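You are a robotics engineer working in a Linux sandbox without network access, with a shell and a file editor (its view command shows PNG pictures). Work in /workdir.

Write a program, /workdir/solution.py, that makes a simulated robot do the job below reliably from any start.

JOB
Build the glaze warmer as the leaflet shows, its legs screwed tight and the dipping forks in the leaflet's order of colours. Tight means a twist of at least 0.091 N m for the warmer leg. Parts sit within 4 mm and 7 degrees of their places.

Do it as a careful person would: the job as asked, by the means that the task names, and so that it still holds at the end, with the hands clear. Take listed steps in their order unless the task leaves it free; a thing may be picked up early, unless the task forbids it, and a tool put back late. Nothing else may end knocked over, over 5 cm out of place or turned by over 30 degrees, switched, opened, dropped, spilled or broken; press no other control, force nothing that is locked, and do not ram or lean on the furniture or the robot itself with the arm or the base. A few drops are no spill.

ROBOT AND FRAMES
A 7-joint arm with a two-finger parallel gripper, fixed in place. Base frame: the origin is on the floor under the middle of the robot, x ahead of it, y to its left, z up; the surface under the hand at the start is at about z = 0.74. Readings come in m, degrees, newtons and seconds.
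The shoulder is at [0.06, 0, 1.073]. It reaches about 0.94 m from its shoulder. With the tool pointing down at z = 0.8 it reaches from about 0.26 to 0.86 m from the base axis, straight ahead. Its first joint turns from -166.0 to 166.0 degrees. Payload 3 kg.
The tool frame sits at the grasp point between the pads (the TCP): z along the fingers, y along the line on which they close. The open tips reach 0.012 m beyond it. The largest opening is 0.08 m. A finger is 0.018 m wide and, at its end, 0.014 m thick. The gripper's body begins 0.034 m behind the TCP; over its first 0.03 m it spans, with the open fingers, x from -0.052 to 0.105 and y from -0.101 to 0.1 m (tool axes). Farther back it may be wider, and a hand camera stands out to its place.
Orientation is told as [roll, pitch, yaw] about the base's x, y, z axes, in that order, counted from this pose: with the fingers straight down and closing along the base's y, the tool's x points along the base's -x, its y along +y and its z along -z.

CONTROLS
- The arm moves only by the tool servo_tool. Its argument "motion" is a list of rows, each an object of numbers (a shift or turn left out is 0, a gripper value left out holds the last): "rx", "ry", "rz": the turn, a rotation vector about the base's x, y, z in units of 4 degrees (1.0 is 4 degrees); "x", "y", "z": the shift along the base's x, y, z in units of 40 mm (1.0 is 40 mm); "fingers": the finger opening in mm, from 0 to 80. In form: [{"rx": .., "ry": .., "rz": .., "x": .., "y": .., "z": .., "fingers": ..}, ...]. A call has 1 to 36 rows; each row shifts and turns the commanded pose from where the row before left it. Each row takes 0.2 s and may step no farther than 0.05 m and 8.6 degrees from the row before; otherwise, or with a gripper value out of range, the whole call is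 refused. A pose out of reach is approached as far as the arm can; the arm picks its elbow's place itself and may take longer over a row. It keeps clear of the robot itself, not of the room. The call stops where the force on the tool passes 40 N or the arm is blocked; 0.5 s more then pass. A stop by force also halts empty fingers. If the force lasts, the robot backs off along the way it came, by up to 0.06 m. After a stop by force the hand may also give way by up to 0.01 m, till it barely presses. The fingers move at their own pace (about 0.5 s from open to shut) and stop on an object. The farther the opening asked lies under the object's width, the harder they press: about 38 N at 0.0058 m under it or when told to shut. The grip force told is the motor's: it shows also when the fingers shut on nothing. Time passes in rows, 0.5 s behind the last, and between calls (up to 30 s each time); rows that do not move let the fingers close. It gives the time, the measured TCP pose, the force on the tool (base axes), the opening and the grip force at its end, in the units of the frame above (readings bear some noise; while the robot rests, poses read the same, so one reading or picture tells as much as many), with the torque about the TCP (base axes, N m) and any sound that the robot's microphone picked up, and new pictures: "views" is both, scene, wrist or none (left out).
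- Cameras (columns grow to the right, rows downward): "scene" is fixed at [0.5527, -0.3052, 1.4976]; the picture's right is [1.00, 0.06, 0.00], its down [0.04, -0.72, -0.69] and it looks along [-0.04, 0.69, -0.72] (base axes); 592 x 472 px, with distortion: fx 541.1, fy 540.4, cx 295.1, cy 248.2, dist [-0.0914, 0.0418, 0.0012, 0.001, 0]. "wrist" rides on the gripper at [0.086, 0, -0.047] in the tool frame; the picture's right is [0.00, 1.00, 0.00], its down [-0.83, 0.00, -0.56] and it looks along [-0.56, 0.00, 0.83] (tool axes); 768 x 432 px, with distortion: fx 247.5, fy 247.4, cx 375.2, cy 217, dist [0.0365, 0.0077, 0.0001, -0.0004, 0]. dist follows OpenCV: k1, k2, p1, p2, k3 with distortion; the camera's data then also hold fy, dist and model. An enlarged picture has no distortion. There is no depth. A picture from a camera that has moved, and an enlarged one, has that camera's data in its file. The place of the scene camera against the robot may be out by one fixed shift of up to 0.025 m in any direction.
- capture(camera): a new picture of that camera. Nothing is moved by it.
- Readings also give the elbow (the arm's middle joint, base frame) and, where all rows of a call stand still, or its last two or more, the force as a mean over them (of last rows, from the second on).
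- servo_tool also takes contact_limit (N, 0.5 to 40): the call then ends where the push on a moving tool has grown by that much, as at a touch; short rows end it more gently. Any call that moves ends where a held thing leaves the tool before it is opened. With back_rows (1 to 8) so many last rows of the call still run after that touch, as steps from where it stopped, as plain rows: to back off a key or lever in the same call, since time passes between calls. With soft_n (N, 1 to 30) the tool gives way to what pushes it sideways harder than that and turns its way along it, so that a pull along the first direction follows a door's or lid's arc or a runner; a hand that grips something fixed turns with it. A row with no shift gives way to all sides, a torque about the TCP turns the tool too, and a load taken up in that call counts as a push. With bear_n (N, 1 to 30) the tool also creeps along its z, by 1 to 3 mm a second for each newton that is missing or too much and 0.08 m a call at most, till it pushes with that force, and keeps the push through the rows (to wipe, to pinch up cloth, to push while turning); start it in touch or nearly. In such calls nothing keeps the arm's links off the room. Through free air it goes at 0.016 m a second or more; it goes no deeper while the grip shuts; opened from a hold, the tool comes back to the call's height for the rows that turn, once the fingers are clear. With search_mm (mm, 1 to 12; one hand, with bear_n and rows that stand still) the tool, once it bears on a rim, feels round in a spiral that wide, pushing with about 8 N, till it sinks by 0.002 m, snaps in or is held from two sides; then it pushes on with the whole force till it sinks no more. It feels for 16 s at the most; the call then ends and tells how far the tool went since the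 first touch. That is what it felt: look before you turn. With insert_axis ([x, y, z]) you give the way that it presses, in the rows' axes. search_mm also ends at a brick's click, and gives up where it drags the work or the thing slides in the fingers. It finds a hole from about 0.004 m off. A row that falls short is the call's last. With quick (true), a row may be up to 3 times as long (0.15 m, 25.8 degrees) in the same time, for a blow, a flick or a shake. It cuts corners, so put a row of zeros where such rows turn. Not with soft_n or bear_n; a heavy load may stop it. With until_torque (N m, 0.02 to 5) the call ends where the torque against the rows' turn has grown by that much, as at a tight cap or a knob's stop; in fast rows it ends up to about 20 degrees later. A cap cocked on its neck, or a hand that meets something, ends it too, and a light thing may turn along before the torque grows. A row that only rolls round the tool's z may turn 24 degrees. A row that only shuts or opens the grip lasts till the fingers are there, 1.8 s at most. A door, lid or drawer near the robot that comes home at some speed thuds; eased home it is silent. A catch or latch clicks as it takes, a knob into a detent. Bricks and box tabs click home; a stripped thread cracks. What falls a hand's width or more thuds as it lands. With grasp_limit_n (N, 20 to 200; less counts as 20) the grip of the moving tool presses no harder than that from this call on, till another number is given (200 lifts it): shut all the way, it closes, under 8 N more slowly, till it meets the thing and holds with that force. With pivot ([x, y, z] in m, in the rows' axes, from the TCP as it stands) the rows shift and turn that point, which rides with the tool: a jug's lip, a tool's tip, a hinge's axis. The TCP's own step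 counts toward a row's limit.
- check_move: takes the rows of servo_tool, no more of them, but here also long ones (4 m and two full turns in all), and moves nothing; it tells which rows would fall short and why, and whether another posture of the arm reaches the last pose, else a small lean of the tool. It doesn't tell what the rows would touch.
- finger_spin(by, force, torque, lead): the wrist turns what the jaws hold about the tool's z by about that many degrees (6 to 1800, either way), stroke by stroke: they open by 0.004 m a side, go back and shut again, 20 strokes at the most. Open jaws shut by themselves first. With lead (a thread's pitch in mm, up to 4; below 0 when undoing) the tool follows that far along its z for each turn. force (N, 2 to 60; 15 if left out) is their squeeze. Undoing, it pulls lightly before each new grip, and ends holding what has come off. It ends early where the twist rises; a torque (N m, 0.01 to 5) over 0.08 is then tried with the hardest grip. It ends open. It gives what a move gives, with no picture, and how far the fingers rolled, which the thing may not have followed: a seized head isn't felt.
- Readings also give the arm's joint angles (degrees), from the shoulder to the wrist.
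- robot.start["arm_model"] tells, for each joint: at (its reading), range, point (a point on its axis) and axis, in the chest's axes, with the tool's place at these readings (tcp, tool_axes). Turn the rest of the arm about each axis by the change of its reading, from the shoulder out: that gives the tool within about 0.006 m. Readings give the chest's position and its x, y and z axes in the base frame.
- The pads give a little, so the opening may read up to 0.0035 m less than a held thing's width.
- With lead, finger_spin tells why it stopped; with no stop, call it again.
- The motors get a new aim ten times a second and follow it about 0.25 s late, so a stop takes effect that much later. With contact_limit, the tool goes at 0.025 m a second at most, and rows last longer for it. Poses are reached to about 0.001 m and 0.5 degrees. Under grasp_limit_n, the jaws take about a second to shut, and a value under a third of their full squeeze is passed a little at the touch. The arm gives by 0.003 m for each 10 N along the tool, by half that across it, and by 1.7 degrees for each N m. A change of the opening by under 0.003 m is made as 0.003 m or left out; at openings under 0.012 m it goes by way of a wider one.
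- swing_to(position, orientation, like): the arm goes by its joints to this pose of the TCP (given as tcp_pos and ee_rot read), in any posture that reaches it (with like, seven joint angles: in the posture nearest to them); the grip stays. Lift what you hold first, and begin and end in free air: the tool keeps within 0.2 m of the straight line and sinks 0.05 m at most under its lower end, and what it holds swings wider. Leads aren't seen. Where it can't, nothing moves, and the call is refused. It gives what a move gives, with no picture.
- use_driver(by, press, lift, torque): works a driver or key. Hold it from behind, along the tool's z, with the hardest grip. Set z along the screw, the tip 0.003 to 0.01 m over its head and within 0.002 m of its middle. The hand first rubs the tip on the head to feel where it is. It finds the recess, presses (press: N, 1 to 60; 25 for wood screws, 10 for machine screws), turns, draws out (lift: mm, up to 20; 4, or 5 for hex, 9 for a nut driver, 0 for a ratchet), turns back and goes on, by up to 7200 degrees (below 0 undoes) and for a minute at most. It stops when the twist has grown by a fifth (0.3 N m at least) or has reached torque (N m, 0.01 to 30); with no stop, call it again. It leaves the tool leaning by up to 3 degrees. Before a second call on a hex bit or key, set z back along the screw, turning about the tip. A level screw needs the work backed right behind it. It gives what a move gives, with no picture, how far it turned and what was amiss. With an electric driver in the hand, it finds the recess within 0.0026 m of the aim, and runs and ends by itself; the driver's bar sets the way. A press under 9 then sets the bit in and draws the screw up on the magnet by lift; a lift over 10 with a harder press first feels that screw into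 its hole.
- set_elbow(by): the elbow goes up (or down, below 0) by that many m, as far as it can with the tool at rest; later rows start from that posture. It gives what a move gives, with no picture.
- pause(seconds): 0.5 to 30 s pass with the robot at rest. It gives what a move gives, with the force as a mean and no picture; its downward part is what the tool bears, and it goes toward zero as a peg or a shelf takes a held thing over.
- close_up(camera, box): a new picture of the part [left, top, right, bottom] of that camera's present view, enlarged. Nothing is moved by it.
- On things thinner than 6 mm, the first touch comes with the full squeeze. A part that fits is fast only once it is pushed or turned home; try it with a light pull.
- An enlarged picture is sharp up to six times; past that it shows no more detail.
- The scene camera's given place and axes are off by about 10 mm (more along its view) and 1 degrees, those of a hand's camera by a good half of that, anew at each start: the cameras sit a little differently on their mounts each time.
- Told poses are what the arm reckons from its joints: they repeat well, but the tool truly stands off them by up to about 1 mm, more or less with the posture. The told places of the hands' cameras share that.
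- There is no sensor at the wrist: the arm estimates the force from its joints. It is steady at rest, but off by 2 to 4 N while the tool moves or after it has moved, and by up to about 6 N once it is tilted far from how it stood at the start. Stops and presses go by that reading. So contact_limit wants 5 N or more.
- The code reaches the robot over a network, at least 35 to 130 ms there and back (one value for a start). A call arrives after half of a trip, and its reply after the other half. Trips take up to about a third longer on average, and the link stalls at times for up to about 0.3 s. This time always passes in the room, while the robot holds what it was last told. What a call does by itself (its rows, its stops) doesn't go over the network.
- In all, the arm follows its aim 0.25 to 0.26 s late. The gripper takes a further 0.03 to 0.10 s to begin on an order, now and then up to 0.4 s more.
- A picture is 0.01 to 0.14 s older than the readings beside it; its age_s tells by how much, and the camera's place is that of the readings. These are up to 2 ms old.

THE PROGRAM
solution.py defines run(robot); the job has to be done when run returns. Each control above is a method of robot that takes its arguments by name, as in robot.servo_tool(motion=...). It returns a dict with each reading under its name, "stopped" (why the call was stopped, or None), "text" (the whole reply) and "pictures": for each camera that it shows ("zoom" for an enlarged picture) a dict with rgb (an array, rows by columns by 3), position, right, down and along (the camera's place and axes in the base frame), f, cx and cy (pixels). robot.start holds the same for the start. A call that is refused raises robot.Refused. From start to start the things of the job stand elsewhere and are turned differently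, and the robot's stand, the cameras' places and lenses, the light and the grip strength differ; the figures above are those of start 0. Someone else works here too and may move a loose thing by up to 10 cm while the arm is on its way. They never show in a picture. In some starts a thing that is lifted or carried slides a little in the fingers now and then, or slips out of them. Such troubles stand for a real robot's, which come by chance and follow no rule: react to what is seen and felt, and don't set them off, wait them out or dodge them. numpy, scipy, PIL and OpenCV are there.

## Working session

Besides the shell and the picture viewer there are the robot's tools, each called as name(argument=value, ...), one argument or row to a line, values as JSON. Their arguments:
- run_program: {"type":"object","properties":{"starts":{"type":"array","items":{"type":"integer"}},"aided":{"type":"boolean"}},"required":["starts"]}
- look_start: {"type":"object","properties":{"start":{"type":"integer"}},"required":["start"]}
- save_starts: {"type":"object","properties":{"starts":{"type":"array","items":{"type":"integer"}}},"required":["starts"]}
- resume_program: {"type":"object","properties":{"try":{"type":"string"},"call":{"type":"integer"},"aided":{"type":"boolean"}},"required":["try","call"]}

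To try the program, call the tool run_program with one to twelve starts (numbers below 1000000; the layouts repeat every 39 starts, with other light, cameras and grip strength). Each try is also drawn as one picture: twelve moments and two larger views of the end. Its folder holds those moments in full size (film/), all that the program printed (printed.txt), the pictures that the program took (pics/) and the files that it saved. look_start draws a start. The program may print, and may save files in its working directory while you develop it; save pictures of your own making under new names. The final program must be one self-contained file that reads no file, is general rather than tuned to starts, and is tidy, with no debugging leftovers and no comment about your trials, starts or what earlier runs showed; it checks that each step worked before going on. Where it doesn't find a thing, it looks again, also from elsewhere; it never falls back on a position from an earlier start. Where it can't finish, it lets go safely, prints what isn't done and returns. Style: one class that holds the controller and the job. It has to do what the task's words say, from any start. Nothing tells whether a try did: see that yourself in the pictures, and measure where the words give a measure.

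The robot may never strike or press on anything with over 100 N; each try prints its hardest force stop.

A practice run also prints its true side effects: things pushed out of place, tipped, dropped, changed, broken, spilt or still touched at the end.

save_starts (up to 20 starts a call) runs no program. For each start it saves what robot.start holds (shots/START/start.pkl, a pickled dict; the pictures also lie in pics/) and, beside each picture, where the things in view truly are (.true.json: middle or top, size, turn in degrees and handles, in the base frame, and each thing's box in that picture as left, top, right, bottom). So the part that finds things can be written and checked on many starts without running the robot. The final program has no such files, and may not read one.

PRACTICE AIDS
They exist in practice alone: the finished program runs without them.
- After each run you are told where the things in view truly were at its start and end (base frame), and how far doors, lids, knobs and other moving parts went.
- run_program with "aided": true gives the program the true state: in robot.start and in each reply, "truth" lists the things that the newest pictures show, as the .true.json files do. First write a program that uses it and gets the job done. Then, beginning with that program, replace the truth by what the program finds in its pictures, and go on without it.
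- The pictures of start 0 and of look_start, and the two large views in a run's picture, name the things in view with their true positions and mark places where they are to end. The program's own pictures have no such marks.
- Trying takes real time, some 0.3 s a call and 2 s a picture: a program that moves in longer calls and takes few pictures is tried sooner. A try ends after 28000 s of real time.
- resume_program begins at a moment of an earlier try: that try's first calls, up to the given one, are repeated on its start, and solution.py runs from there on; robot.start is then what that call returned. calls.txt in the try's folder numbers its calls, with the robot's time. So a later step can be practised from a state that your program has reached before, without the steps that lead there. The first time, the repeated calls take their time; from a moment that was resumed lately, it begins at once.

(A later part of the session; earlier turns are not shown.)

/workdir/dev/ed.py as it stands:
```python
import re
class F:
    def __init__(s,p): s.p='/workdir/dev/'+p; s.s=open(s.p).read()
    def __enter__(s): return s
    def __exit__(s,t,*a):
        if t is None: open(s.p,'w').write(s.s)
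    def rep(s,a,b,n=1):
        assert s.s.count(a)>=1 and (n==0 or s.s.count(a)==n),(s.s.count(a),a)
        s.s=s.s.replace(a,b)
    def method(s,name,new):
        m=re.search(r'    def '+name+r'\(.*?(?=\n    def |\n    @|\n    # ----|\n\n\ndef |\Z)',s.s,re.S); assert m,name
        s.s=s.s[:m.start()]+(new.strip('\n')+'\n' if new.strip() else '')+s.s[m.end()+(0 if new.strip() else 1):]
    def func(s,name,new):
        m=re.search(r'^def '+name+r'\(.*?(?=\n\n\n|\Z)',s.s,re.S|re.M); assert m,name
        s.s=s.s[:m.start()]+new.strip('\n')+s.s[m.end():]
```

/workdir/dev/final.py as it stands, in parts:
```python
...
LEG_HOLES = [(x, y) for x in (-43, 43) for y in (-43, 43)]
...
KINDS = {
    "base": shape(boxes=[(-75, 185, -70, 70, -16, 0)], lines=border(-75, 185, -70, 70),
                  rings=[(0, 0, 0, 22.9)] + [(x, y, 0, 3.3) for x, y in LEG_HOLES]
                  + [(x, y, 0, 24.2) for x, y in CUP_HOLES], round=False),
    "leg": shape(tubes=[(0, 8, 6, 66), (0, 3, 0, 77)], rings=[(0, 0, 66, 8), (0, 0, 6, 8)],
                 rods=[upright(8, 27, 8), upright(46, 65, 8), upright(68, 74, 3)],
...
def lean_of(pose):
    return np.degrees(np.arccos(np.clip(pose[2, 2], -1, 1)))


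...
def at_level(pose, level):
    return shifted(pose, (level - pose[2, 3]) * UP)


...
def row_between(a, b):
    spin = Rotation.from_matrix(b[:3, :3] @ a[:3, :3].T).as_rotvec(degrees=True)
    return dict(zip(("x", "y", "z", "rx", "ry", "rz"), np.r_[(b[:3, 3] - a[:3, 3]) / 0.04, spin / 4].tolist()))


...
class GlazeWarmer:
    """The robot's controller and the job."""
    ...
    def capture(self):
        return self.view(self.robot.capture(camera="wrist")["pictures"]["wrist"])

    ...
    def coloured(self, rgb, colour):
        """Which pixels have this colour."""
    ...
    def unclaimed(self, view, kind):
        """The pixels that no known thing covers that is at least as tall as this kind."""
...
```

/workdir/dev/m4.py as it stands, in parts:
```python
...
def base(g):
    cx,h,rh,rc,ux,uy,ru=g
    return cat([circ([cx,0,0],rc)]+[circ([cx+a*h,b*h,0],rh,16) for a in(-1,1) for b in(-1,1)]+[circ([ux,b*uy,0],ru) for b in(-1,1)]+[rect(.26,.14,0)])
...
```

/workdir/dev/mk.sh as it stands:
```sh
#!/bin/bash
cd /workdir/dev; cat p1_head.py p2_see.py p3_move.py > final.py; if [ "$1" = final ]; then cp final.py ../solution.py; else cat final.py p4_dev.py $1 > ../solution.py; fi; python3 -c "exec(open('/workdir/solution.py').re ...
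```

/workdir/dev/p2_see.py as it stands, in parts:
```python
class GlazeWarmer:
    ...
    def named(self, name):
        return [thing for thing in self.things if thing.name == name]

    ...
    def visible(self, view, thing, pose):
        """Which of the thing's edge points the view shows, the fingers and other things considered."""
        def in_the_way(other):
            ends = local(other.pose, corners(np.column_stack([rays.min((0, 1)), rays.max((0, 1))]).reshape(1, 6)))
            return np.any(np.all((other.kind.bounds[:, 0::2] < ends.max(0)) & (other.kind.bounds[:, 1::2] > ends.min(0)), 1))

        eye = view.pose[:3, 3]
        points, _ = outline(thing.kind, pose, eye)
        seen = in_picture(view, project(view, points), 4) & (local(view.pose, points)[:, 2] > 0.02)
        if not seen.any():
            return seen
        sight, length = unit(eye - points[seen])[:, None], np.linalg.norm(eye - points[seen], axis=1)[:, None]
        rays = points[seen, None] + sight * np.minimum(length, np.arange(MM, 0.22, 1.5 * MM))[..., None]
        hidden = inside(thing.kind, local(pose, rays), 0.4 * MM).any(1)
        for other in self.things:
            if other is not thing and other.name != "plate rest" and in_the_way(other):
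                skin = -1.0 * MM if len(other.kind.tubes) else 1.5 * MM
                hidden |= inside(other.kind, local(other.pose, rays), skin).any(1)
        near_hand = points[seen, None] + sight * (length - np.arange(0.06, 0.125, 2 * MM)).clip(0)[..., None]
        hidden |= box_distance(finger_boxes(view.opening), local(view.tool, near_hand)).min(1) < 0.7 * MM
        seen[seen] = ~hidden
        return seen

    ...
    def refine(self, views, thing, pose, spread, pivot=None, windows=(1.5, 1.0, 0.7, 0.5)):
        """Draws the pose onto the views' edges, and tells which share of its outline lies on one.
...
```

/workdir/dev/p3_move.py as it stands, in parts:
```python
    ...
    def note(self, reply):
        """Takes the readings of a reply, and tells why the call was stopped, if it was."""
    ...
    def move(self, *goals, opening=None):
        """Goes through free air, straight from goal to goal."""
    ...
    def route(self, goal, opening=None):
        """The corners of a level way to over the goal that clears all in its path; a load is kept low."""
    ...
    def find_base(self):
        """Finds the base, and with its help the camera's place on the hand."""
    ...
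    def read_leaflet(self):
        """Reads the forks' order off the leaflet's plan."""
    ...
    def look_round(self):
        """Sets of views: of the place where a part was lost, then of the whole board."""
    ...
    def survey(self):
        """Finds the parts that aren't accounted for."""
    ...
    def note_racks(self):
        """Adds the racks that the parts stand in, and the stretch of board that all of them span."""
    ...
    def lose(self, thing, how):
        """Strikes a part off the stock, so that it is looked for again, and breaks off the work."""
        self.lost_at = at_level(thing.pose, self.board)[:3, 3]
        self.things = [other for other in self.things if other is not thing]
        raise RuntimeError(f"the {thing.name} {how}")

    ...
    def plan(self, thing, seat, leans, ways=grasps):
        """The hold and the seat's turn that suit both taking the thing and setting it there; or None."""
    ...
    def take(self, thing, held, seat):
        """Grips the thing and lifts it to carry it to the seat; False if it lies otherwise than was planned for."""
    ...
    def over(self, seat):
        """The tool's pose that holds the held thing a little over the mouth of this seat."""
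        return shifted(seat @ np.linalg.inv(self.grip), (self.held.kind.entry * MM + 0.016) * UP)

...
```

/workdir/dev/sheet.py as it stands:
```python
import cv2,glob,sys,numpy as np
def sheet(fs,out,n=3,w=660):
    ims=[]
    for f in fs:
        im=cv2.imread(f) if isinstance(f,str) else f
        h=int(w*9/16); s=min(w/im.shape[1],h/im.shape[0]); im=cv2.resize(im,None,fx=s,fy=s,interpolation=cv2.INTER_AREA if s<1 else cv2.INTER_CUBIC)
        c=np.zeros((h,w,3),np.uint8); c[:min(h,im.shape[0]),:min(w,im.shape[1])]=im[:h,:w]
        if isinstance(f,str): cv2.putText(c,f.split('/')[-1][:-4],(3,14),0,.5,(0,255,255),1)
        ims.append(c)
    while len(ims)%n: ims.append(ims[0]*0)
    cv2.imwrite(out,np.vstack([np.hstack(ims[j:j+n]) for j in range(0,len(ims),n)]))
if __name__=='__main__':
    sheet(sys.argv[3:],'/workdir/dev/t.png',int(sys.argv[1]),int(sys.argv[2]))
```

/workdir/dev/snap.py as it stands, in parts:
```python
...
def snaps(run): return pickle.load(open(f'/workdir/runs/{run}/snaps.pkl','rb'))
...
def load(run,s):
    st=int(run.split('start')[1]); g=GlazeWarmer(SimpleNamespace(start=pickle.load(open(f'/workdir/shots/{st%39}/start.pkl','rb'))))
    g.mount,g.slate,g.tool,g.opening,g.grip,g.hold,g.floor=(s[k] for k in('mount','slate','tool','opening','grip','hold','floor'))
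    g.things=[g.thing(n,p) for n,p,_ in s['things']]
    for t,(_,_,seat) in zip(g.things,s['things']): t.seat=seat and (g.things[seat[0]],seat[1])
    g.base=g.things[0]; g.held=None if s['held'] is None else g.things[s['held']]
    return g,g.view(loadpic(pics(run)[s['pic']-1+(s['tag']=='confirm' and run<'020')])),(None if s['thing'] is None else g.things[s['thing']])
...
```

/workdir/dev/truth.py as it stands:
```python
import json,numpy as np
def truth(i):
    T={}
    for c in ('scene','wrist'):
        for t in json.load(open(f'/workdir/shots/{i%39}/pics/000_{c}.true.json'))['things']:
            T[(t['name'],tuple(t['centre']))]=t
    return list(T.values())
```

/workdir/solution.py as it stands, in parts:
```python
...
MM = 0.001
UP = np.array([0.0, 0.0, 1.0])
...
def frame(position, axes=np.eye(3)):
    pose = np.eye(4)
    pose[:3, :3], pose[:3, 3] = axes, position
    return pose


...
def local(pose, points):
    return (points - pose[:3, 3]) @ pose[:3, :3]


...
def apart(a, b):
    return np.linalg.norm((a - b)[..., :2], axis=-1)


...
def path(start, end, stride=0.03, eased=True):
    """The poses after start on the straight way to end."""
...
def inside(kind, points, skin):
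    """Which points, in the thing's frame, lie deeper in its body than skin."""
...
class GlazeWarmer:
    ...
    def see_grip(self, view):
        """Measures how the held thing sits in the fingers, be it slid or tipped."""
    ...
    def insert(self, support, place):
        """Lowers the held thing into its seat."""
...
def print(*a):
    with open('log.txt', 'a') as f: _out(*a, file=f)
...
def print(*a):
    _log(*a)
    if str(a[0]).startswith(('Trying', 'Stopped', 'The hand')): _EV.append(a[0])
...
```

View /workdir/dev/t.png

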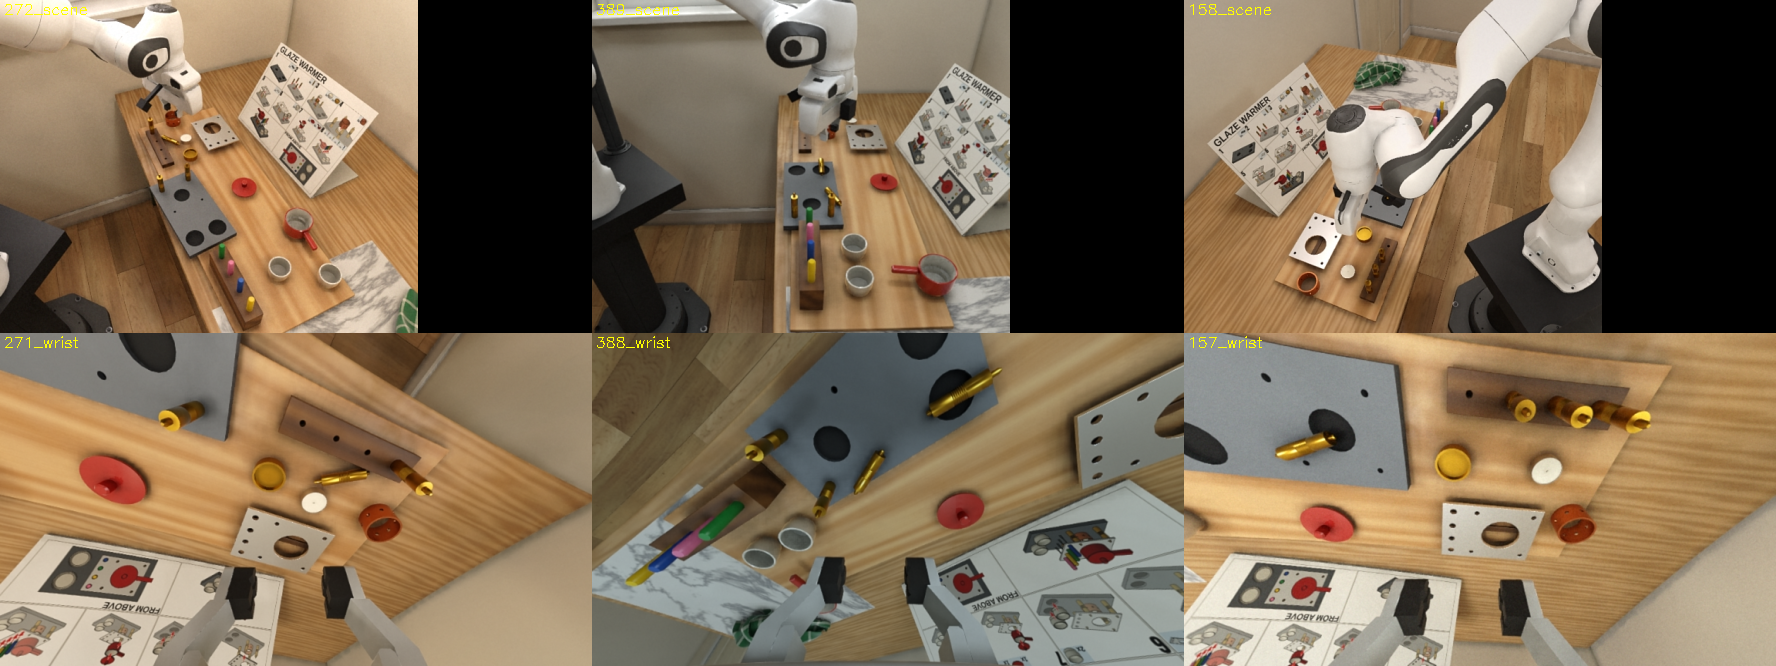

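```bash
cd /workdir; rm -rf dev/bak3; mkdir dev/bak3; cp dev/p[1-4]_*.py dev/bak3/; python3 - <<'E'
import sys; sys.path.insert(0,'dev')
from ed import F
with F('p2_see.py') as f:
    f.rep("""                skin = -1.0 * MM if len(other.kind.tubes) else 1.5 * MM
                hidden |= inside(other.kind, local(other.pose, rays), skin).any(1)
""","""                clear_of_it = rays if len(other.kind.tubes) else rays[:, 6:]
                hidden |= inside(other.kind, local(other.pose, clear_of_it), -MM).any(1)
""")
E
dev/mk.sh; python3 - <<'E'
import sys; sys.path.insert(0,'/workdir/dev')
from snap import *
for run in ('021_start27','021_start19','021_start21'):
  out=[]
  for s in snaps(run):
    if s['tag']=='grip':
        g,v,t=load(run,s)
        if apart(t.pose[:3,3],g.base.pose[:3,3])>0.16 or apart(t.pose[:3,3],g.middle)>0.12: continue
        sup={'tealight':'holder','screen':'holder','pot':'plate','lid':'pot'}.get(t.name,'plate' if 'fork' in t.name else 'base')
        sup=g.named(sup)[0]; g.see_grip(v)
        n=g.visible(v,sup,sup.pose).sum(); r=g.refine([v],sup,sup.pose,(1.5,1.5,.7,.2,.2,.5),frame(t.pose[:3,3]*[1,1,0]+sup.pose[2,3]*UP),windows=(2.5,1.5,1,.7,.5))
        out.append(f"{t.name[:4]}:{n}/{r[1]:.2f}")
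  print(run,' '.join(out))
st=pickle.load(open('/workdir/shots/0/start.pkl','rb')); print(st['arm_model'])
E
grep -l check_move runs/*/solution.py | head; grep -h -A3 "check_move" runs/00[2-6]*/printed.txt | head -20
```

```text
1413 ../solution.py
021_start27 leg:153/1.00 leg:106/1.00 leg:97/1.00 leg:84/1.00 hold:48/1.00 teal:103/0.78 teal:103/0.81 scre:82/0.74 plat:0/0.00 cup:14/1.00 cup:15/1.00 cup:15/1.00 cup:27/1.00 cup:17/1.00 cup:14/1.00
021_start19 leg:150/1.00 leg:94/1.00 leg:102/1.00 leg:89/1.00 hold:44/1.00 teal:101/0.79 scre:80/0.71 plat:0/0.00 cup:55/1.00 cup:53/1.00 cup:61/1.00 cup:67/1.00 cup:35/1.00 pot:116/1.00 pot:96/0.99 lid:113/0.98 lid:110/0.96 blue:111/1.00 gree:64/1.00 yell:46/1.00 pink:39/1.00
021_start21 leg:149/1.00 leg:83/1.00 leg:95/1.00 leg:94/1.00 hold:42/0.98 teal:102/0.79 scre:78/0.74 plat:0/0.00 cup:61/1.00 cup:96/0.99 cup:97/0.99 pot:89/0.99 lid:109/0.99 blue:116/1.00 gree:81/1.00 yell:51/1.00 pink:37/1.00
{'at': [44.38, -7.4, -0.04, 130.74, -0.02, 56.75, 44.5], 'range': [[-164.0, 164.0], [-99.0, 99.0], [-164.0, 164.0], [6.0, 174.0], [-164.0, 164.0], [-33.0, 179.0], [-209.0, 119.0]], 'point': [[0.06, 0.0, 0.0], [0.06, 0.0, 0.0], [0.0309, -0.0285, 0.3134], [0.0894, 0.0287, 0.324], [0.3513, 0.2846, 0.1818], [0.3513, 0.2846, 0.1818], [0.4141, 0.346, 0.0747]], 'axis': [[0.0, 0.0, 1.0], [-0.6994, 0.7147, 0.0], [-0.092, -0.0901, 0.9917], [-0.6989, 0.7152, 0.0001], [0.5974, 0.5839, -0.5497], [-0.6991, 0.7151, -0.0003], [-0.001, -0.0014, -1.0]], 'slides': [False, False, False, False, False, False, False], 'tcp': [0.414, 0.3459, -0.0253], 'tool_axes': [[-1.0, 0.0026, 0.001], [0.0026, 1.0, -0.0014], [-0.001, -0.0014, -1.0]]}
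runs/006_start0/solution.py
```

```bash
cd /workdir; python3 - <<'E'
import sys; sys.path.insert(0,'dev')
from ed import F
with F('p2_see.py') as f:
    f.rep("""                clear_of_it = rays if len(other.kind.tubes) else rays[:, 6:]
                hidden |= inside(other.kind, local(other.pose, clear_of_it), -MM).any(1)
""","""                own = local(other.pose, rays)
                hidden |= inside(other.kind, own, 1.5 * MM).any(1)
                hidden |= inside(other.kind, own if len(other.kind.tubes) else own[:, 6:], -MM).any(1)
""")
E
grep -n -B3 -A8 "check_move" runs/006_start0/solution.py | head -60; head -c 1500 runs/006_start0/printed.txt; ls runs/006_start0
```

```text
56-    for w in (80,40,16,0):
57-        r=a.take(robot.servo_tool(motion=[dict(fingers=w)],views='wrist')); print(r['gripper_width'],r['finger_force'],r['clock'])
58-        robot.close_up(camera='wrist',box=[220,257,530,432])
59:    print(robot.check_move(motion=[dict(x=10,y=3)]))
move [0.5  0.1  1.05] [0. 0. 0.] -> [-0.1 -0.3  0.2] [ 0.1  0.1 -0.1] None [29.4, -15.7, -16.1, 138.4, -4.9, 56.9, 16.7] [0.2, 0.9, 0.1]
move [0.5  0.1  1.05] [0. 0. 0.] -> [-0.1  0.1 -0.1] [-0.1  0.1 -0.2] None [29.4, -15.7, -15.9, 138.4, -5.1, 56.9, 17.0] [0.4, 0.9, 0.0]
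move [0.5  0.1  1.05] [0. 0. 0.] -> [-0.1  0.2 -0.1] [-0.1  0.1  0.3] None [29.5, -15.7, -16.0, 138.4, -5.1, 56.9, 16.5] [0.3, 0.5, 0.0]
move [0.5  0.1  1.05] [0. 0. 0.] -> [0.7 0.2 0. ] [ 0.  -0.4  0.3] None [29.4, -15.8, -15.9, 138.7, -5.3, 56.3, 16.6] [0.9, 0.3, -0.6]
move [0.5  0.1  1.05] [0. 0. 0.] -> [-0.5  0.1  0.1] [ 0.   0.1 -0.2] None [29.4, -15.7, -15.9, 138.5, -5.1, 56.9, 17.0] [0.7, -0.6, -0.9]
move [0.5  0.1  1.05] [-44.   0.   0.] -> [ 0.3 -0.5  0.2] [-43.8  -0.2  -0.1] None [29.4, -3.4, -1.4, 128.4, -38.3, 81.5, 43.2] [1.1, -0.7, 1.1]
POSE [0.5003, 0.0995, 1.0502] [-43.8, -0.2, -0.1]
move [0.5  0.1  1.05] [ 0. 44. 90.] -> [0.5 0.2 0. ] [ 0.  44.1 90.1] None [32.3, -3.3, -4.1, 128.2, -38.5, 81.9, -46.8] [1.7, 1.4, 1.1]
POSE [0.5005, 0.1002, 1.05] [0.0, 44.1, 90.1]
move [0.5  0.1  1.05] [ 0.  0. 45.] -> [ 0.3  0.1 -0.5] [-0.1  0.2 45.1] None [29.6, -15.6, -16.1, 138.4, -5.3, 56.8, -28.2] [0.6, 0.5, -1.4]
move [0.45 0.25 0.95] [ 0.  0. 45.] -> [-0.2  0.7  0.2] [ 0.   0.  44.9] None [37.5, -3.7, -4.8, 142.9, -0.4, 40.8, -11.8] [1.2, 0.2, -0.2]
move [0.45 0.25 0.95] [ 0.  0. 45.] -> [-0.1 -0.8  0. ] [ 0.2 -0.1 44.9] None [37.5, -3.9, -4.9, 143.1, -0.2, 40.7, -12.2] [0.8, -0.1, -0.4]
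move [0.45 0.calls.txt
film
film.png
pics
printed.txt
solution.py
```

```bash
cd /workdir; cat > dev/x2.py <<'E'

def _build(self):
    self.find_base(); self.read_leaflet(); self.survey(); self.note_racks()
    rng = np.random.default_rng(int(abs(self.base.pose[0,3])*1e6))
    print(self.robot.r.check_move(motion=[dict(x=3), dict(x=20, y=3), dict(rz=60)]))
    data = []
    for name in ('leg', 'blue fork', 'leg', 'yellow fork', 'pink fork', 'green fork'):
        thing = min((t for t in self.named(name) if lean_of(t.pose) < 5), key=lambda t: apart(t.pose[:3,3], self.middle))
        x, y = LEG_HOLES[rng.integers(4)]
        seat = self.base.pose @ frame(MM*np.array([x, y, -3.]))
        try:
            held, turned = self.plan(thing, seat, (0,))
            self.take(thing, held, seat @ turned)
            poses = [self.tool]
            for goal in self.route(self.over(seat @ turned)): poses += path(poses[-1], goal)
            rows = [row_between(a, b) for a, b in zip(poses, poses[1:])]
            k = int(len(rows) * rng.uniform(.35, .9)); rows[k]['fingers'] = 30; rows = rows[:k+2]
            self.note(self.robot.servo_tool(motion=rows)); self.held = None
            self.lose(thing, 'dropped')
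        except RuntimeError as e: print(e)
        self.move(at_level(self.tool, self.board + .2))
        rounds = self.look_round(); next(rounds); next(rounds); views = next(rounds)
        tr = self.robot.capture(camera='scene').get('truth')
        data.append(dict(name=name, views=[vars(v) for v in views], things=[(t.name, t.pose) for t in self.things], slate=self.slate, lost=self.lost_at, truth=tr, floor=self.floor))
        _pickle.dump(data, open('drops.pkl', 'wb'))
GlazeWarmer.build = _build
E
dev/mk.sh x2.py
```

```text
1440 ../solution.py
```

run_program(
  starts=[1,5,9,20],
  aided=true,
)

```text
start 1: the program ran to its end; ended at 242 s after 148 calls; force stops 0; side effects: none; picture: runs/022_start1/film.png
truly, at the start (base frame, m): warmer base middle [0.481, 0.389, 0.758], turned 132.0 degrees; candle holder middle [0.296, 0.723, 0.759], turned 1.0 degrees; tealight middle [0.305, 0.616, 0.758], turned -64.0 degrees; wind screen middle [0.234, 0.668, 0.766], turned -147.0 degrees; top plate middle [0.419, 0.663, 0.766], turned -45.0 degrees; glaze pot middle [0.748, 0.37, 0.775], turned -53.0 degrees; glaze pot lid middle [0.614, 0.506, 0.765], turned -70.0 degrees; dip cup middle [0.674, 0.244, 0.767], turned -121.0 degrees; dip cup middle [0.844, 0.228, 0.767], turned 160.0 degrees; blue dipping fork middle [0.666, 0.14, 0.811], turned -45.0 degrees; green dipping fork middle [0.603, 0.203, 0.811], turned -45.0 degrees; yellow dipping fork middle [0.698, 0.108, 0.811], turned -45.0 degrees; pink dipping fork middle [0.635, 0.171, 0.811], turned -45.0 degrees; warmer leg middle [0.221, 0.585, 0.798], turned -45.0 degrees; warmer leg middle [0.253, 0.553, 0.798], turned -45.0 degrees; warmer leg middle [0.285, 0.521,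 0.798], turned -45.0 degrees
truly, at the end (base frame, m): warmer base middle [0.481, 0.389, 0.758], turned 132.0 degrees; candle holder middle [0.296, 0.723, 0.759], turned 1.0 degrees; tealight middle [0.305, 0.616, 0.758], turned -64.0 degrees; wind screen middle [0.234, 0.668, 0.766], turned -147.0 degrees; top plate middle [0.419, 0.663, 0.766], turned -45.0 degrees; glaze pot middle [0.748, 0.37, 0.775], turned -53.0 degrees; glaze pot lid middle [0.614, 0.506, 0.765], turned -70.0 degrees; dip cup middle [0.674, 0.244, 0.767], turned -121.0 degrees; dip cup middle [0.844, 0.228, 0.767], turned 160.0 degrees; blue dipping fork middle [0.59, 0.238, 0.757], turned 82.0 degrees; green dipping fork middle [0.628, 0.301, 0.757], turned 168.0 degrees; yellow dipping fork middle [0.58, 0.334, 0.773], turned -157.0 degrees; pink dipping fork middle [0.65, 0.326, 0.757], turned -24.0 degrees; warmer leg middle [0.221, 0.585, 0.798], turned -45.0 degrees; warmer leg middle [0.253, 0.553, 0.798], turned -45.0 degrees; warmer leg middle [0.424, 0.432, 0.773], turned -60.0 degrees
#34 leg dropped (lift 23 way 198) | #54 blue fork dropped (lift 77 way 146) | #74 leg dropped (lift 23 way 208) | #94 yellow fork dropped (lift 78 way 257) | #114 pink fork dropped (lift 77 way 127) | #134 green fork dropped (lift 78 way 127)

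start 5: the program ran to its end; ended at 253 s after 149 calls; force stops 0; side effects: warmer leg3 on the floor; warmer pink is still touched; picture: runs/022_start5/film.png
truly, at the start (base frame, m): warmer base middle [0.465, 0.403, 0.758], turned -38.0 degrees; candle holder middle [0.376, 0.6, 0.759], turned -43.0 degrees; tealight middle [0.319, 0.653, 0.758], turned -43.0 degrees; wind screen middle [0.244, 0.737, 0.766], turned -103.0 degrees; top plate middle [0.409, 0.727, 0.766], turned -43.0 degrees; glaze pot middle [0.77, 0.434, 0.775], turned 132.0 degrees; glaze pot lid middle [0.578, 0.537, 0.765], turned 98.0 degrees; dip cup middle [0.741, 0.313, 0.767], turned -172.0 degrees; dip cup middle [0.857, 0.34, 0.767], turned -134.0 degrees; blue dipping fork middle [0.672, 0.211, 0.811], turned -43.0 degrees; green dipping fork middle [0.607, 0.272, 0.811], turned -43.0 degrees; yellow dipping fork middle [0.705, 0.18, 0.811], turned -43.0 degrees; pink dipping fork middle [0.639, 0.241, 0.811], turned -43.0 degrees; warmer leg middle [0.214, 0.643, 0.798], turned -43.0 degrees; warmer leg middle [0.246, 0.612, 0.798], turned -43.0 degrees; warmer leg middle [0.279, 0.581, 0.798], turned -43.0 degrees
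truly, at the end (base frame, m): warmer base middle [0.465, 0.403, 0.758], turned -38.0 degrees; candle holder middle [0.376, 0.6, 0.759], turned -43.0 degrees; tealight middle [0.319, 0.653, 0.758], turned -43.0 degrees; wind screen middle [0.244, 0.737, 0.766], turned -103.0 degrees; top plate middle [0.409, 0.727, 0.766], turned -43.0 degrees; glaze pot middle [0.77, 0.434, 0.775], turned 132.0 degrees; glaze pot lid middle [0.578, 0.537, 0.765], turned 98.0 degrees; dip cup middle [0.741, 0.313, 0.767], turned -172.0 degrees; dip cup middle [0.857, 0.34, 0.767], turned -134.0 degrees; blue dipping fork middle [0.58, 0.353, 0.773], turned -80.0 degrees; green dipping fork middle [0.521, 0.304, 0.769], turned 78.0 degrees; yellow dipping fork middle [0.621, 0.38, 0.77], turned -25.0 degrees; pink dipping fork middle [-0.041, 0.091, 0.147], turned 110.0 degrees; warmer leg middle [0.214, 0.643, 0.798], turned -43.0 degrees; warmer leg middle [0.246, 0.612, 0.798], turned -43.0 degrees; warmer leg middle [0.479, 0.443, 0.774], turned -125.0 degrees
#35 leg dropped (lift 22 way 81) | #55 blue fork dropped (lift 78 way 203) | #75 leg dropped (lift 22 way 240) | #95 yellow fork dropped (lift 77 way 231) | #115 pink fork dropped (lift 76 way 250) | #135 green fork dropped (lift 78 way 125)

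start 9: the program ran to its end; ended at 246 s after 147 calls; force stops 0; side effects: none; picture: runs/022_start9/film.png
truly, at the start (base frame, m): warmer base middle [0.472, 0.415, 0.758], turned 135.0 degrees; candle holder middle [0.257, 0.753, 0.759], turned -45.0 degrees; tealight middle [0.32, 0.803, 0.758], turned 130.0 degrees; wind screen middle [0.308, 0.684, 0.766], turned -12.0 degrees; top plate middle [0.421, 0.739, 0.766], turned -47.0 degrees; glaze pot middle [0.822, 0.351, 0.775], turned 36.0 degrees; glaze pot lid middle [0.59, 0.583, 0.765], turned 140.0 degrees; dip cup middle [0.675, 0.326, 0.767], turned -47.0 degrees; dip cup middle [0.734, 0.261, 0.767], turned -47.0 degrees; blue dipping fork middle [0.653, 0.208, 0.811], turned -47.0 degrees; green dipping fork middle [0.591, 0.274, 0.811], turned -47.0 degrees; yellow dipping fork middle [0.684, 0.176, 0.811], turned -47.0 degrees; pink dipping fork middle [0.622, 0.241, 0.811], turned -47.0 degrees; warmer leg middle [0.221, 0.667, 0.798], turned -47.0 degrees; warmer leg middle [0.252, 0.634, 0.798], turned -47.0 degrees; warmer leg middle [0.283, 0.601, 0.798], turned -47.0 degrees
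truly, at the end (base frame, m): warmer base middle [0.472, 0.415, 0.758], turned 135.0 degrees; candle holder middle [0.257, 0.753, 0.759], turned -45.0 degrees; tealight middle [0.32, 0.803, 0.758], turned 130.0 degrees; wind screen middle [0.308, 0.684, 0.766], turned -12.0 degrees; top plate middle [0.421, 0.739, 0.766], turned -47.0 degrees; glaze pot middle [0.822, 0.351, 0.775], turned 36.0 degrees; glaze pot lid middle [0.59, 0.583, 0.765], turned 140.0 degrees; dip cup middle [0.675, 0.326, 0.767], turned -47.0 degrees; dip cup middle [0.734, 0.261, 0.767], turned -47.0 degrees; blue dipping fork middle [0.594, 0.467, 0.757], turned 35.0 degrees; green dipping fork middle [0.624, 0.406, 0.764], turned 119.0 degrees; yellow dipping fork middle [0.684, 0.177, 0.811], turned -62.0 degrees; pink dipping fork middle [0.648, 0.357, 0.757], turned -33.0 degrees; warmer leg middle [0.221, 0.667, 0.798], turned -47.0 degrees; warmer leg middle [0.252, 0.634, 0.798], turned -47.0 degrees; warmer leg middle [0.423, 0.399, 0.774], turned -149.0 degrees
#35 leg dropped (lift 22 way 240) | #55 blue fork dropped (lift 78 way 239) | #75 leg dropped (lift 23 way 259) | #93 yellow fork slipped out of the fingers (lift 77 way 1) | #113 pink fork dropped (lift 77 way 84) | #133 green fork dropped (lift 78 way 101)

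start 20: the program ran to its end; ended at 248 s after 149 calls; force stops 0; side effects: none; picture: runs/022_start20/film.png
truly, at the start (base frame, m): warmer base middle [0.424, 0.323, 0.758], turned -46.0 degrees; candle holder middle [0.31, 0.477, 0.759], turned -46.0 degrees; tealight middle [0.224, 0.561, 0.758], turned -129.0 degrees; wind screen middle [0.236, 0.667, 0.766], turned -98.0 degrees; top plate middle [0.349, 0.602, 0.766], turned -46.0 degrees; glaze pot middle [0.763, 0.203, 0.775], turned -116.0 degrees; glaze pot lid middle [0.538, 0.429, 0.765], turned 146.0 degrees; dip cup middle [0.684, 0.292, 0.767], turned 107.0 degrees; dip cup middle [0.645, 0.132, 0.767], turned -163.0 degrees; blue dipping fork middle [0.587, 0.074, 0.811], turned -46.0 degrees; green dipping fork middle [0.525, 0.139, 0.811], turned -46.0 degrees; yellow dipping fork middle [0.619, 0.042, 0.811], turned -46.0 degrees; pink dipping fork middle [0.556, 0.107, 0.811], turned -46.0 degrees; warmer leg middle [0.15, 0.528, 0.798], turned -46.0 degrees; warmer leg middle [0.181, 0.496, 0.798], turned -46.0 degrees; warmer leg middle [0.212, 0.463, 0.798], turned -46.0 degrees
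truly, at the end (base frame, m): warmer base middle [0.424, 0.323, 0.758], turned -46.0 degrees; candle holder middle [0.31, 0.477, 0.759], turned -46.0 degrees; tealight middle [0.224, 0.561, 0.758], turned -129.0 degrees; wind screen middle [0.236, 0.667, 0.766], turned -98.0 degrees; top plate middle [0.349, 0.602, 0.766], turned -46.0 degrees; glaze pot middle [0.763, 0.203, 0.775], turned -116.0 degrees; glaze pot lid middle [0.538, 0.429, 0.765], turned 146.0 degrees; dip cup middle [0.685, 0.292, 0.767], turned 107.0 degrees; dip cup middle [0.645, 0.132, 0.767], turned -163.0 degrees; blue dipping fork middle [0.567, 0.296, 0.757], turned 0.0 degrees; green dipping fork middle [0.493, 0.229, 0.771], turned 31.0 degrees; yellow dipping fork middle [0.452, 0.253, 0.773], turned -137.0 degrees; pink dipping fork middle [0.656, 0.254, 0.757], turned -178.0 degrees; warmer leg middle [0.15, 0.528, 0.798], turned -46.0 degrees; warmer leg middle [0.181, 0.496, 0.798], turned -46.0 degrees; warmer leg middle [0.344, 0.443, 0.769], turned 89.0 degrees
#35 leg dropped (lift 22 way 141) | #55 blue fork dropped (lift 78 way 226) | #75 leg dropped (lift 23 way 160) | #94 yellow fork slid [0. 1. 6.] [0. 0. 0.] sh0.98 lift 71 way 0 | #95 yellow fork dropped (lift 77 way 289) | #115 pink fork dropped (lift 77 way 152) | #135 green fork dropped (lift 78 way 180)
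```

```bash
cd /workdir; grep -m1 -A3 check_move runs/022_start1/log.txt | cut -c1-900; grep -m1 "^{" runs/022_start1/log.txt | cut -c1-1200; cat > dev/d1.py <<'E'
import sys; sys.path.insert(0,'/workdir/dev')
from snap import *
def drops(run):
    st=int(run.split('start')[1])
    for d in pickle.load(open(f'/workdir/runs/{run}/drops.pkl','rb')):
        g=GlazeWarmer(SimpleNamespace(start=pickle.load(open(f'/workdir/shots/{st%39}/start.pkl','rb'))))
        g.slate,g.lost_at,g.floor=d['slate'],d['lost'],d['floor']; g.things=[g.thing(n,p) for n,p in d['things']]; g.base=g.things[0]
        yield g,d,[SimpleNamespace(**v) for v in d['views']]
if __name__=='__main__':
    k=0
    for run in ('022_start1','022_start20'):
        for i,(g,d,views) in enumerate(drops(run)):
            if i in (2,5):
                for v in views[:2]: cv2.imwrite(f'/tmp/a{k}.png',v.rgb[...,::-1]); k+=1
E
python3 dev/d1.py; python3 dev/sheet.py 2 768 /tmp/a[0-7].png
```

```text
{'stopped': None, 'text': 'would fall short: row 2, 3 (row 2: the arm is stretched; short by 0.759 m and 0.0 degrees; no clear posture reaches the last pose from here)', 'would fall short': 'row 2, 3 (row 2: the arm is stretched; short by 0.759 m and 0.0 degrees; no clear posture reaches the last pose from here)', 'truth': [{'name': 'warmer base', 'centre': [0.481, 0.389, 0.758], 'size': [0.26, 0.14, 0.016], 'yaw': 132.0, 'tilt': 0, 'foot_top_z': [0.75, 0.766]}, {'name': 'candle holder', 'centre': [0.296, 0.723, 0.759], 'size': [0.045, 0.045, 0.018], 'yaw': 1.0, 'tilt': 0, 'foot_top_z': [0.75, 0.768]}, {'name': 'tealight', 'centre': [0.305, 0.616, 0.758], 'size': [0.038, 0.038, 0.016], 'yaw': -64.0, 'tilt': 0, 'foot_top_z': [0.75, 0.766]}, {'name': 'wind screen', 'centre': [0.234, 0.668, 0.766], 'size': [0.054, 0.054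, 0.032], 'yaw': -147.0, 'tilt': 0, 'foot_top_z': [0.75, 0.782]}, {'name': 'top plate', 'centre': [0.419, 0.663, 0.766], 'size': [0.15, 0.112, 0.005], 'yaw': -45.0, 'tilt': 0, 'foot_top_z': [0.764, 0.769]}, {'name': 'glaze pot', 'centre': [0.748, 0.37, 0.775], 'size': [0.126, 0.075, 0.05], 'yaw': -53.0, 'tilt': 0, 'foot_top_z': [0.75, 0.8]}, {'name': 'glaze pot lid', 'c
```

View /workdir/dev/t.png

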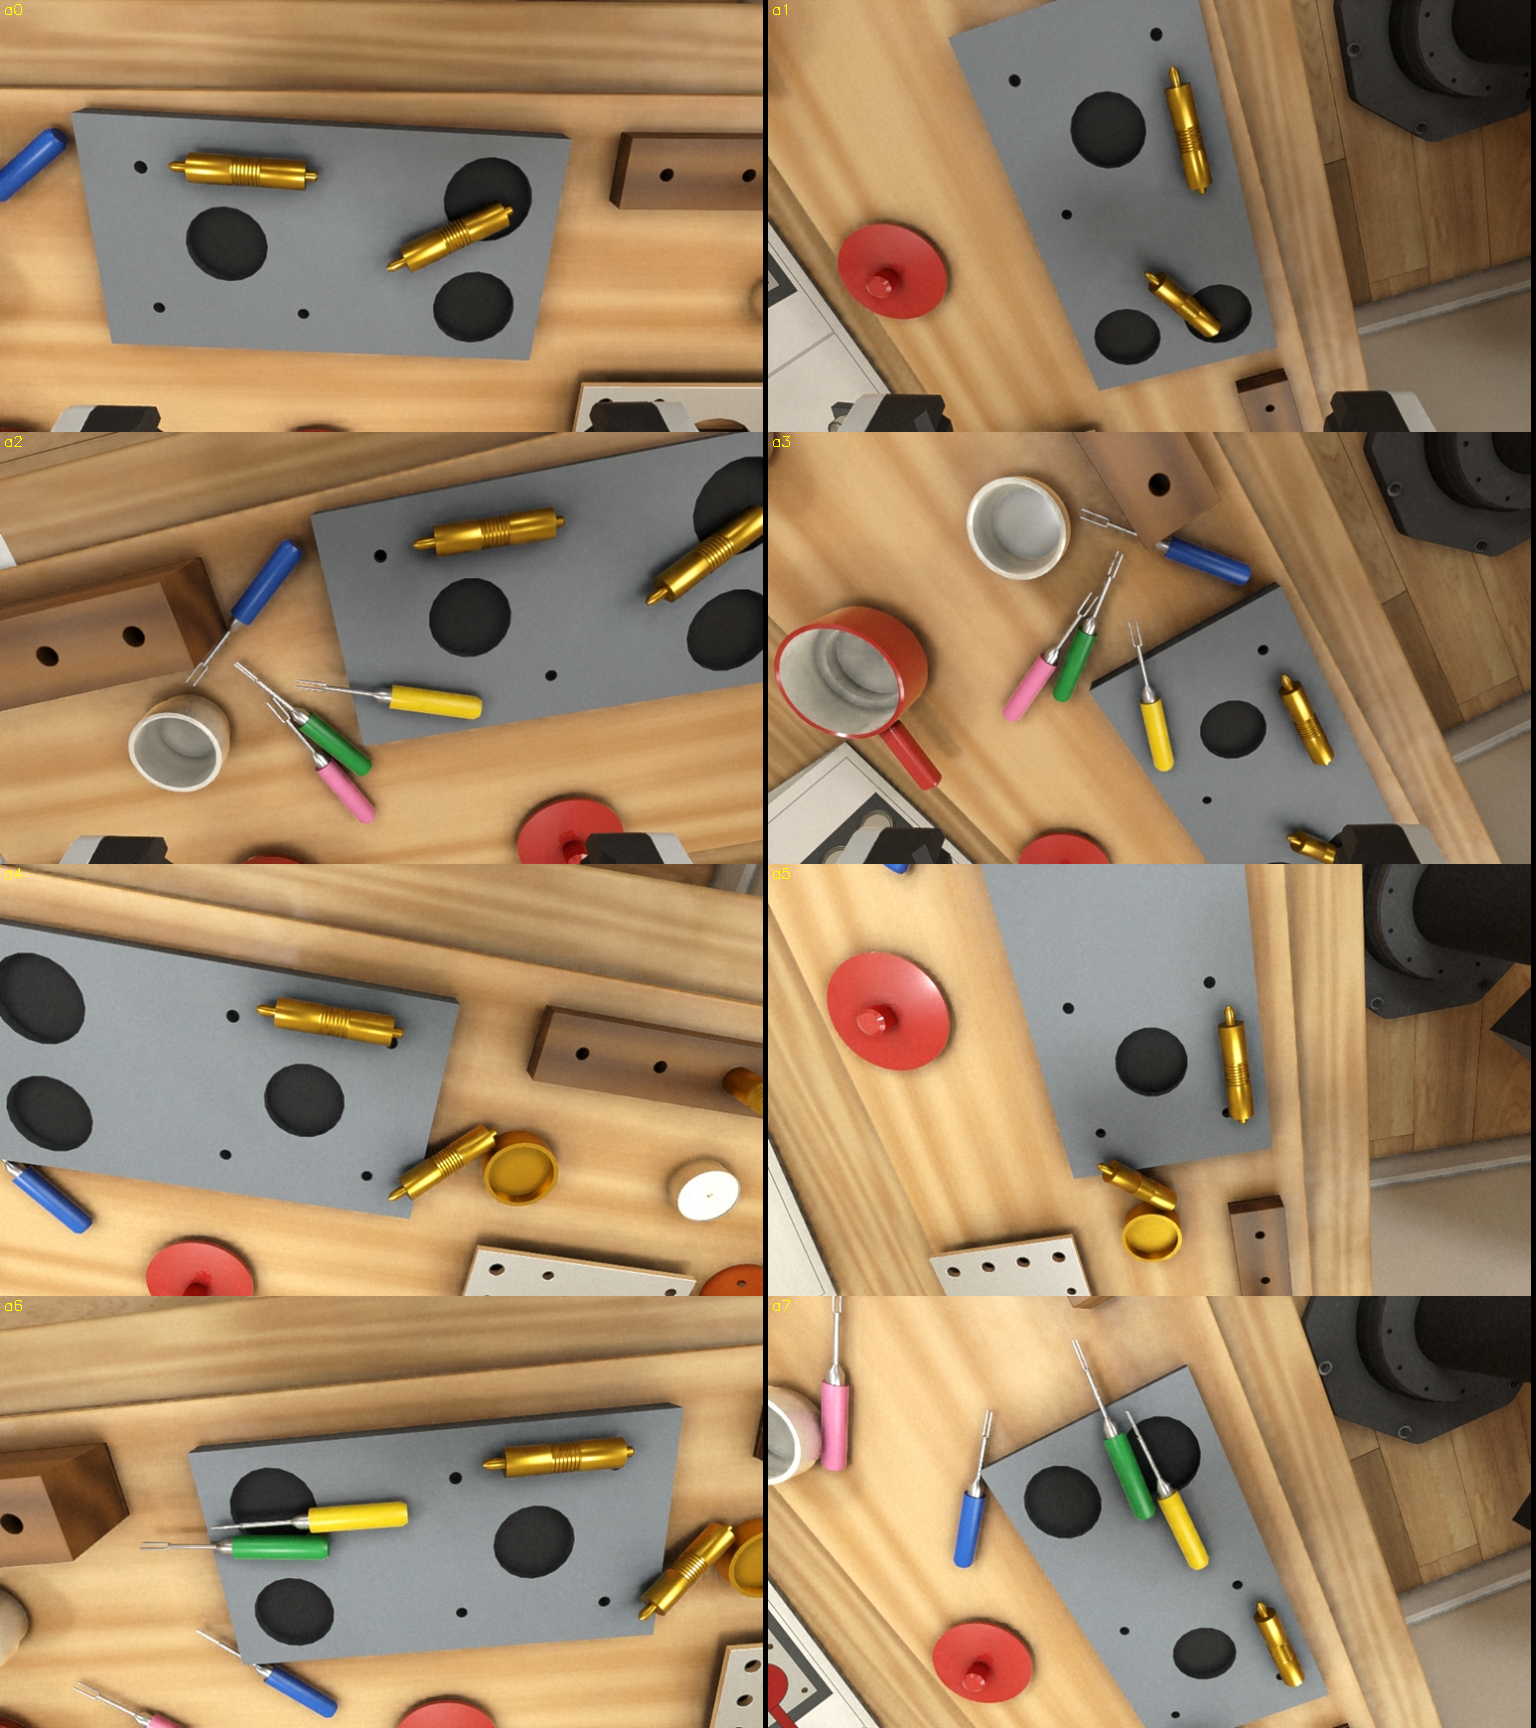

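```bash
cd /workdir; cat > dev/d2.py <<'E'
from d1 import *
k=0
for run,i in (('022_start1',2),('022_start20',2),('022_start5',2),('022_start9',2),('022_start9',3),('022_start5',3)):
    g,d,views=list(drops(run))[i]
    v=views[1 if k%2 else 0]; m=g.coloured(v.rgb,'brass' if i==2 else 'yellow')
    im=v.rgb[...,::-1].copy(); im[m]=(255,0,255); im[g.unclaimed(v,KINDS['tealight'])==0]//=2
    cv2.imwrite(f'/tmp/a{k}.png',im); k+=1
E
cd dev; python3 d2.py; python3 sheet.py 3 560 /tmp/a[0-5].png
```

```text
(no output)
```

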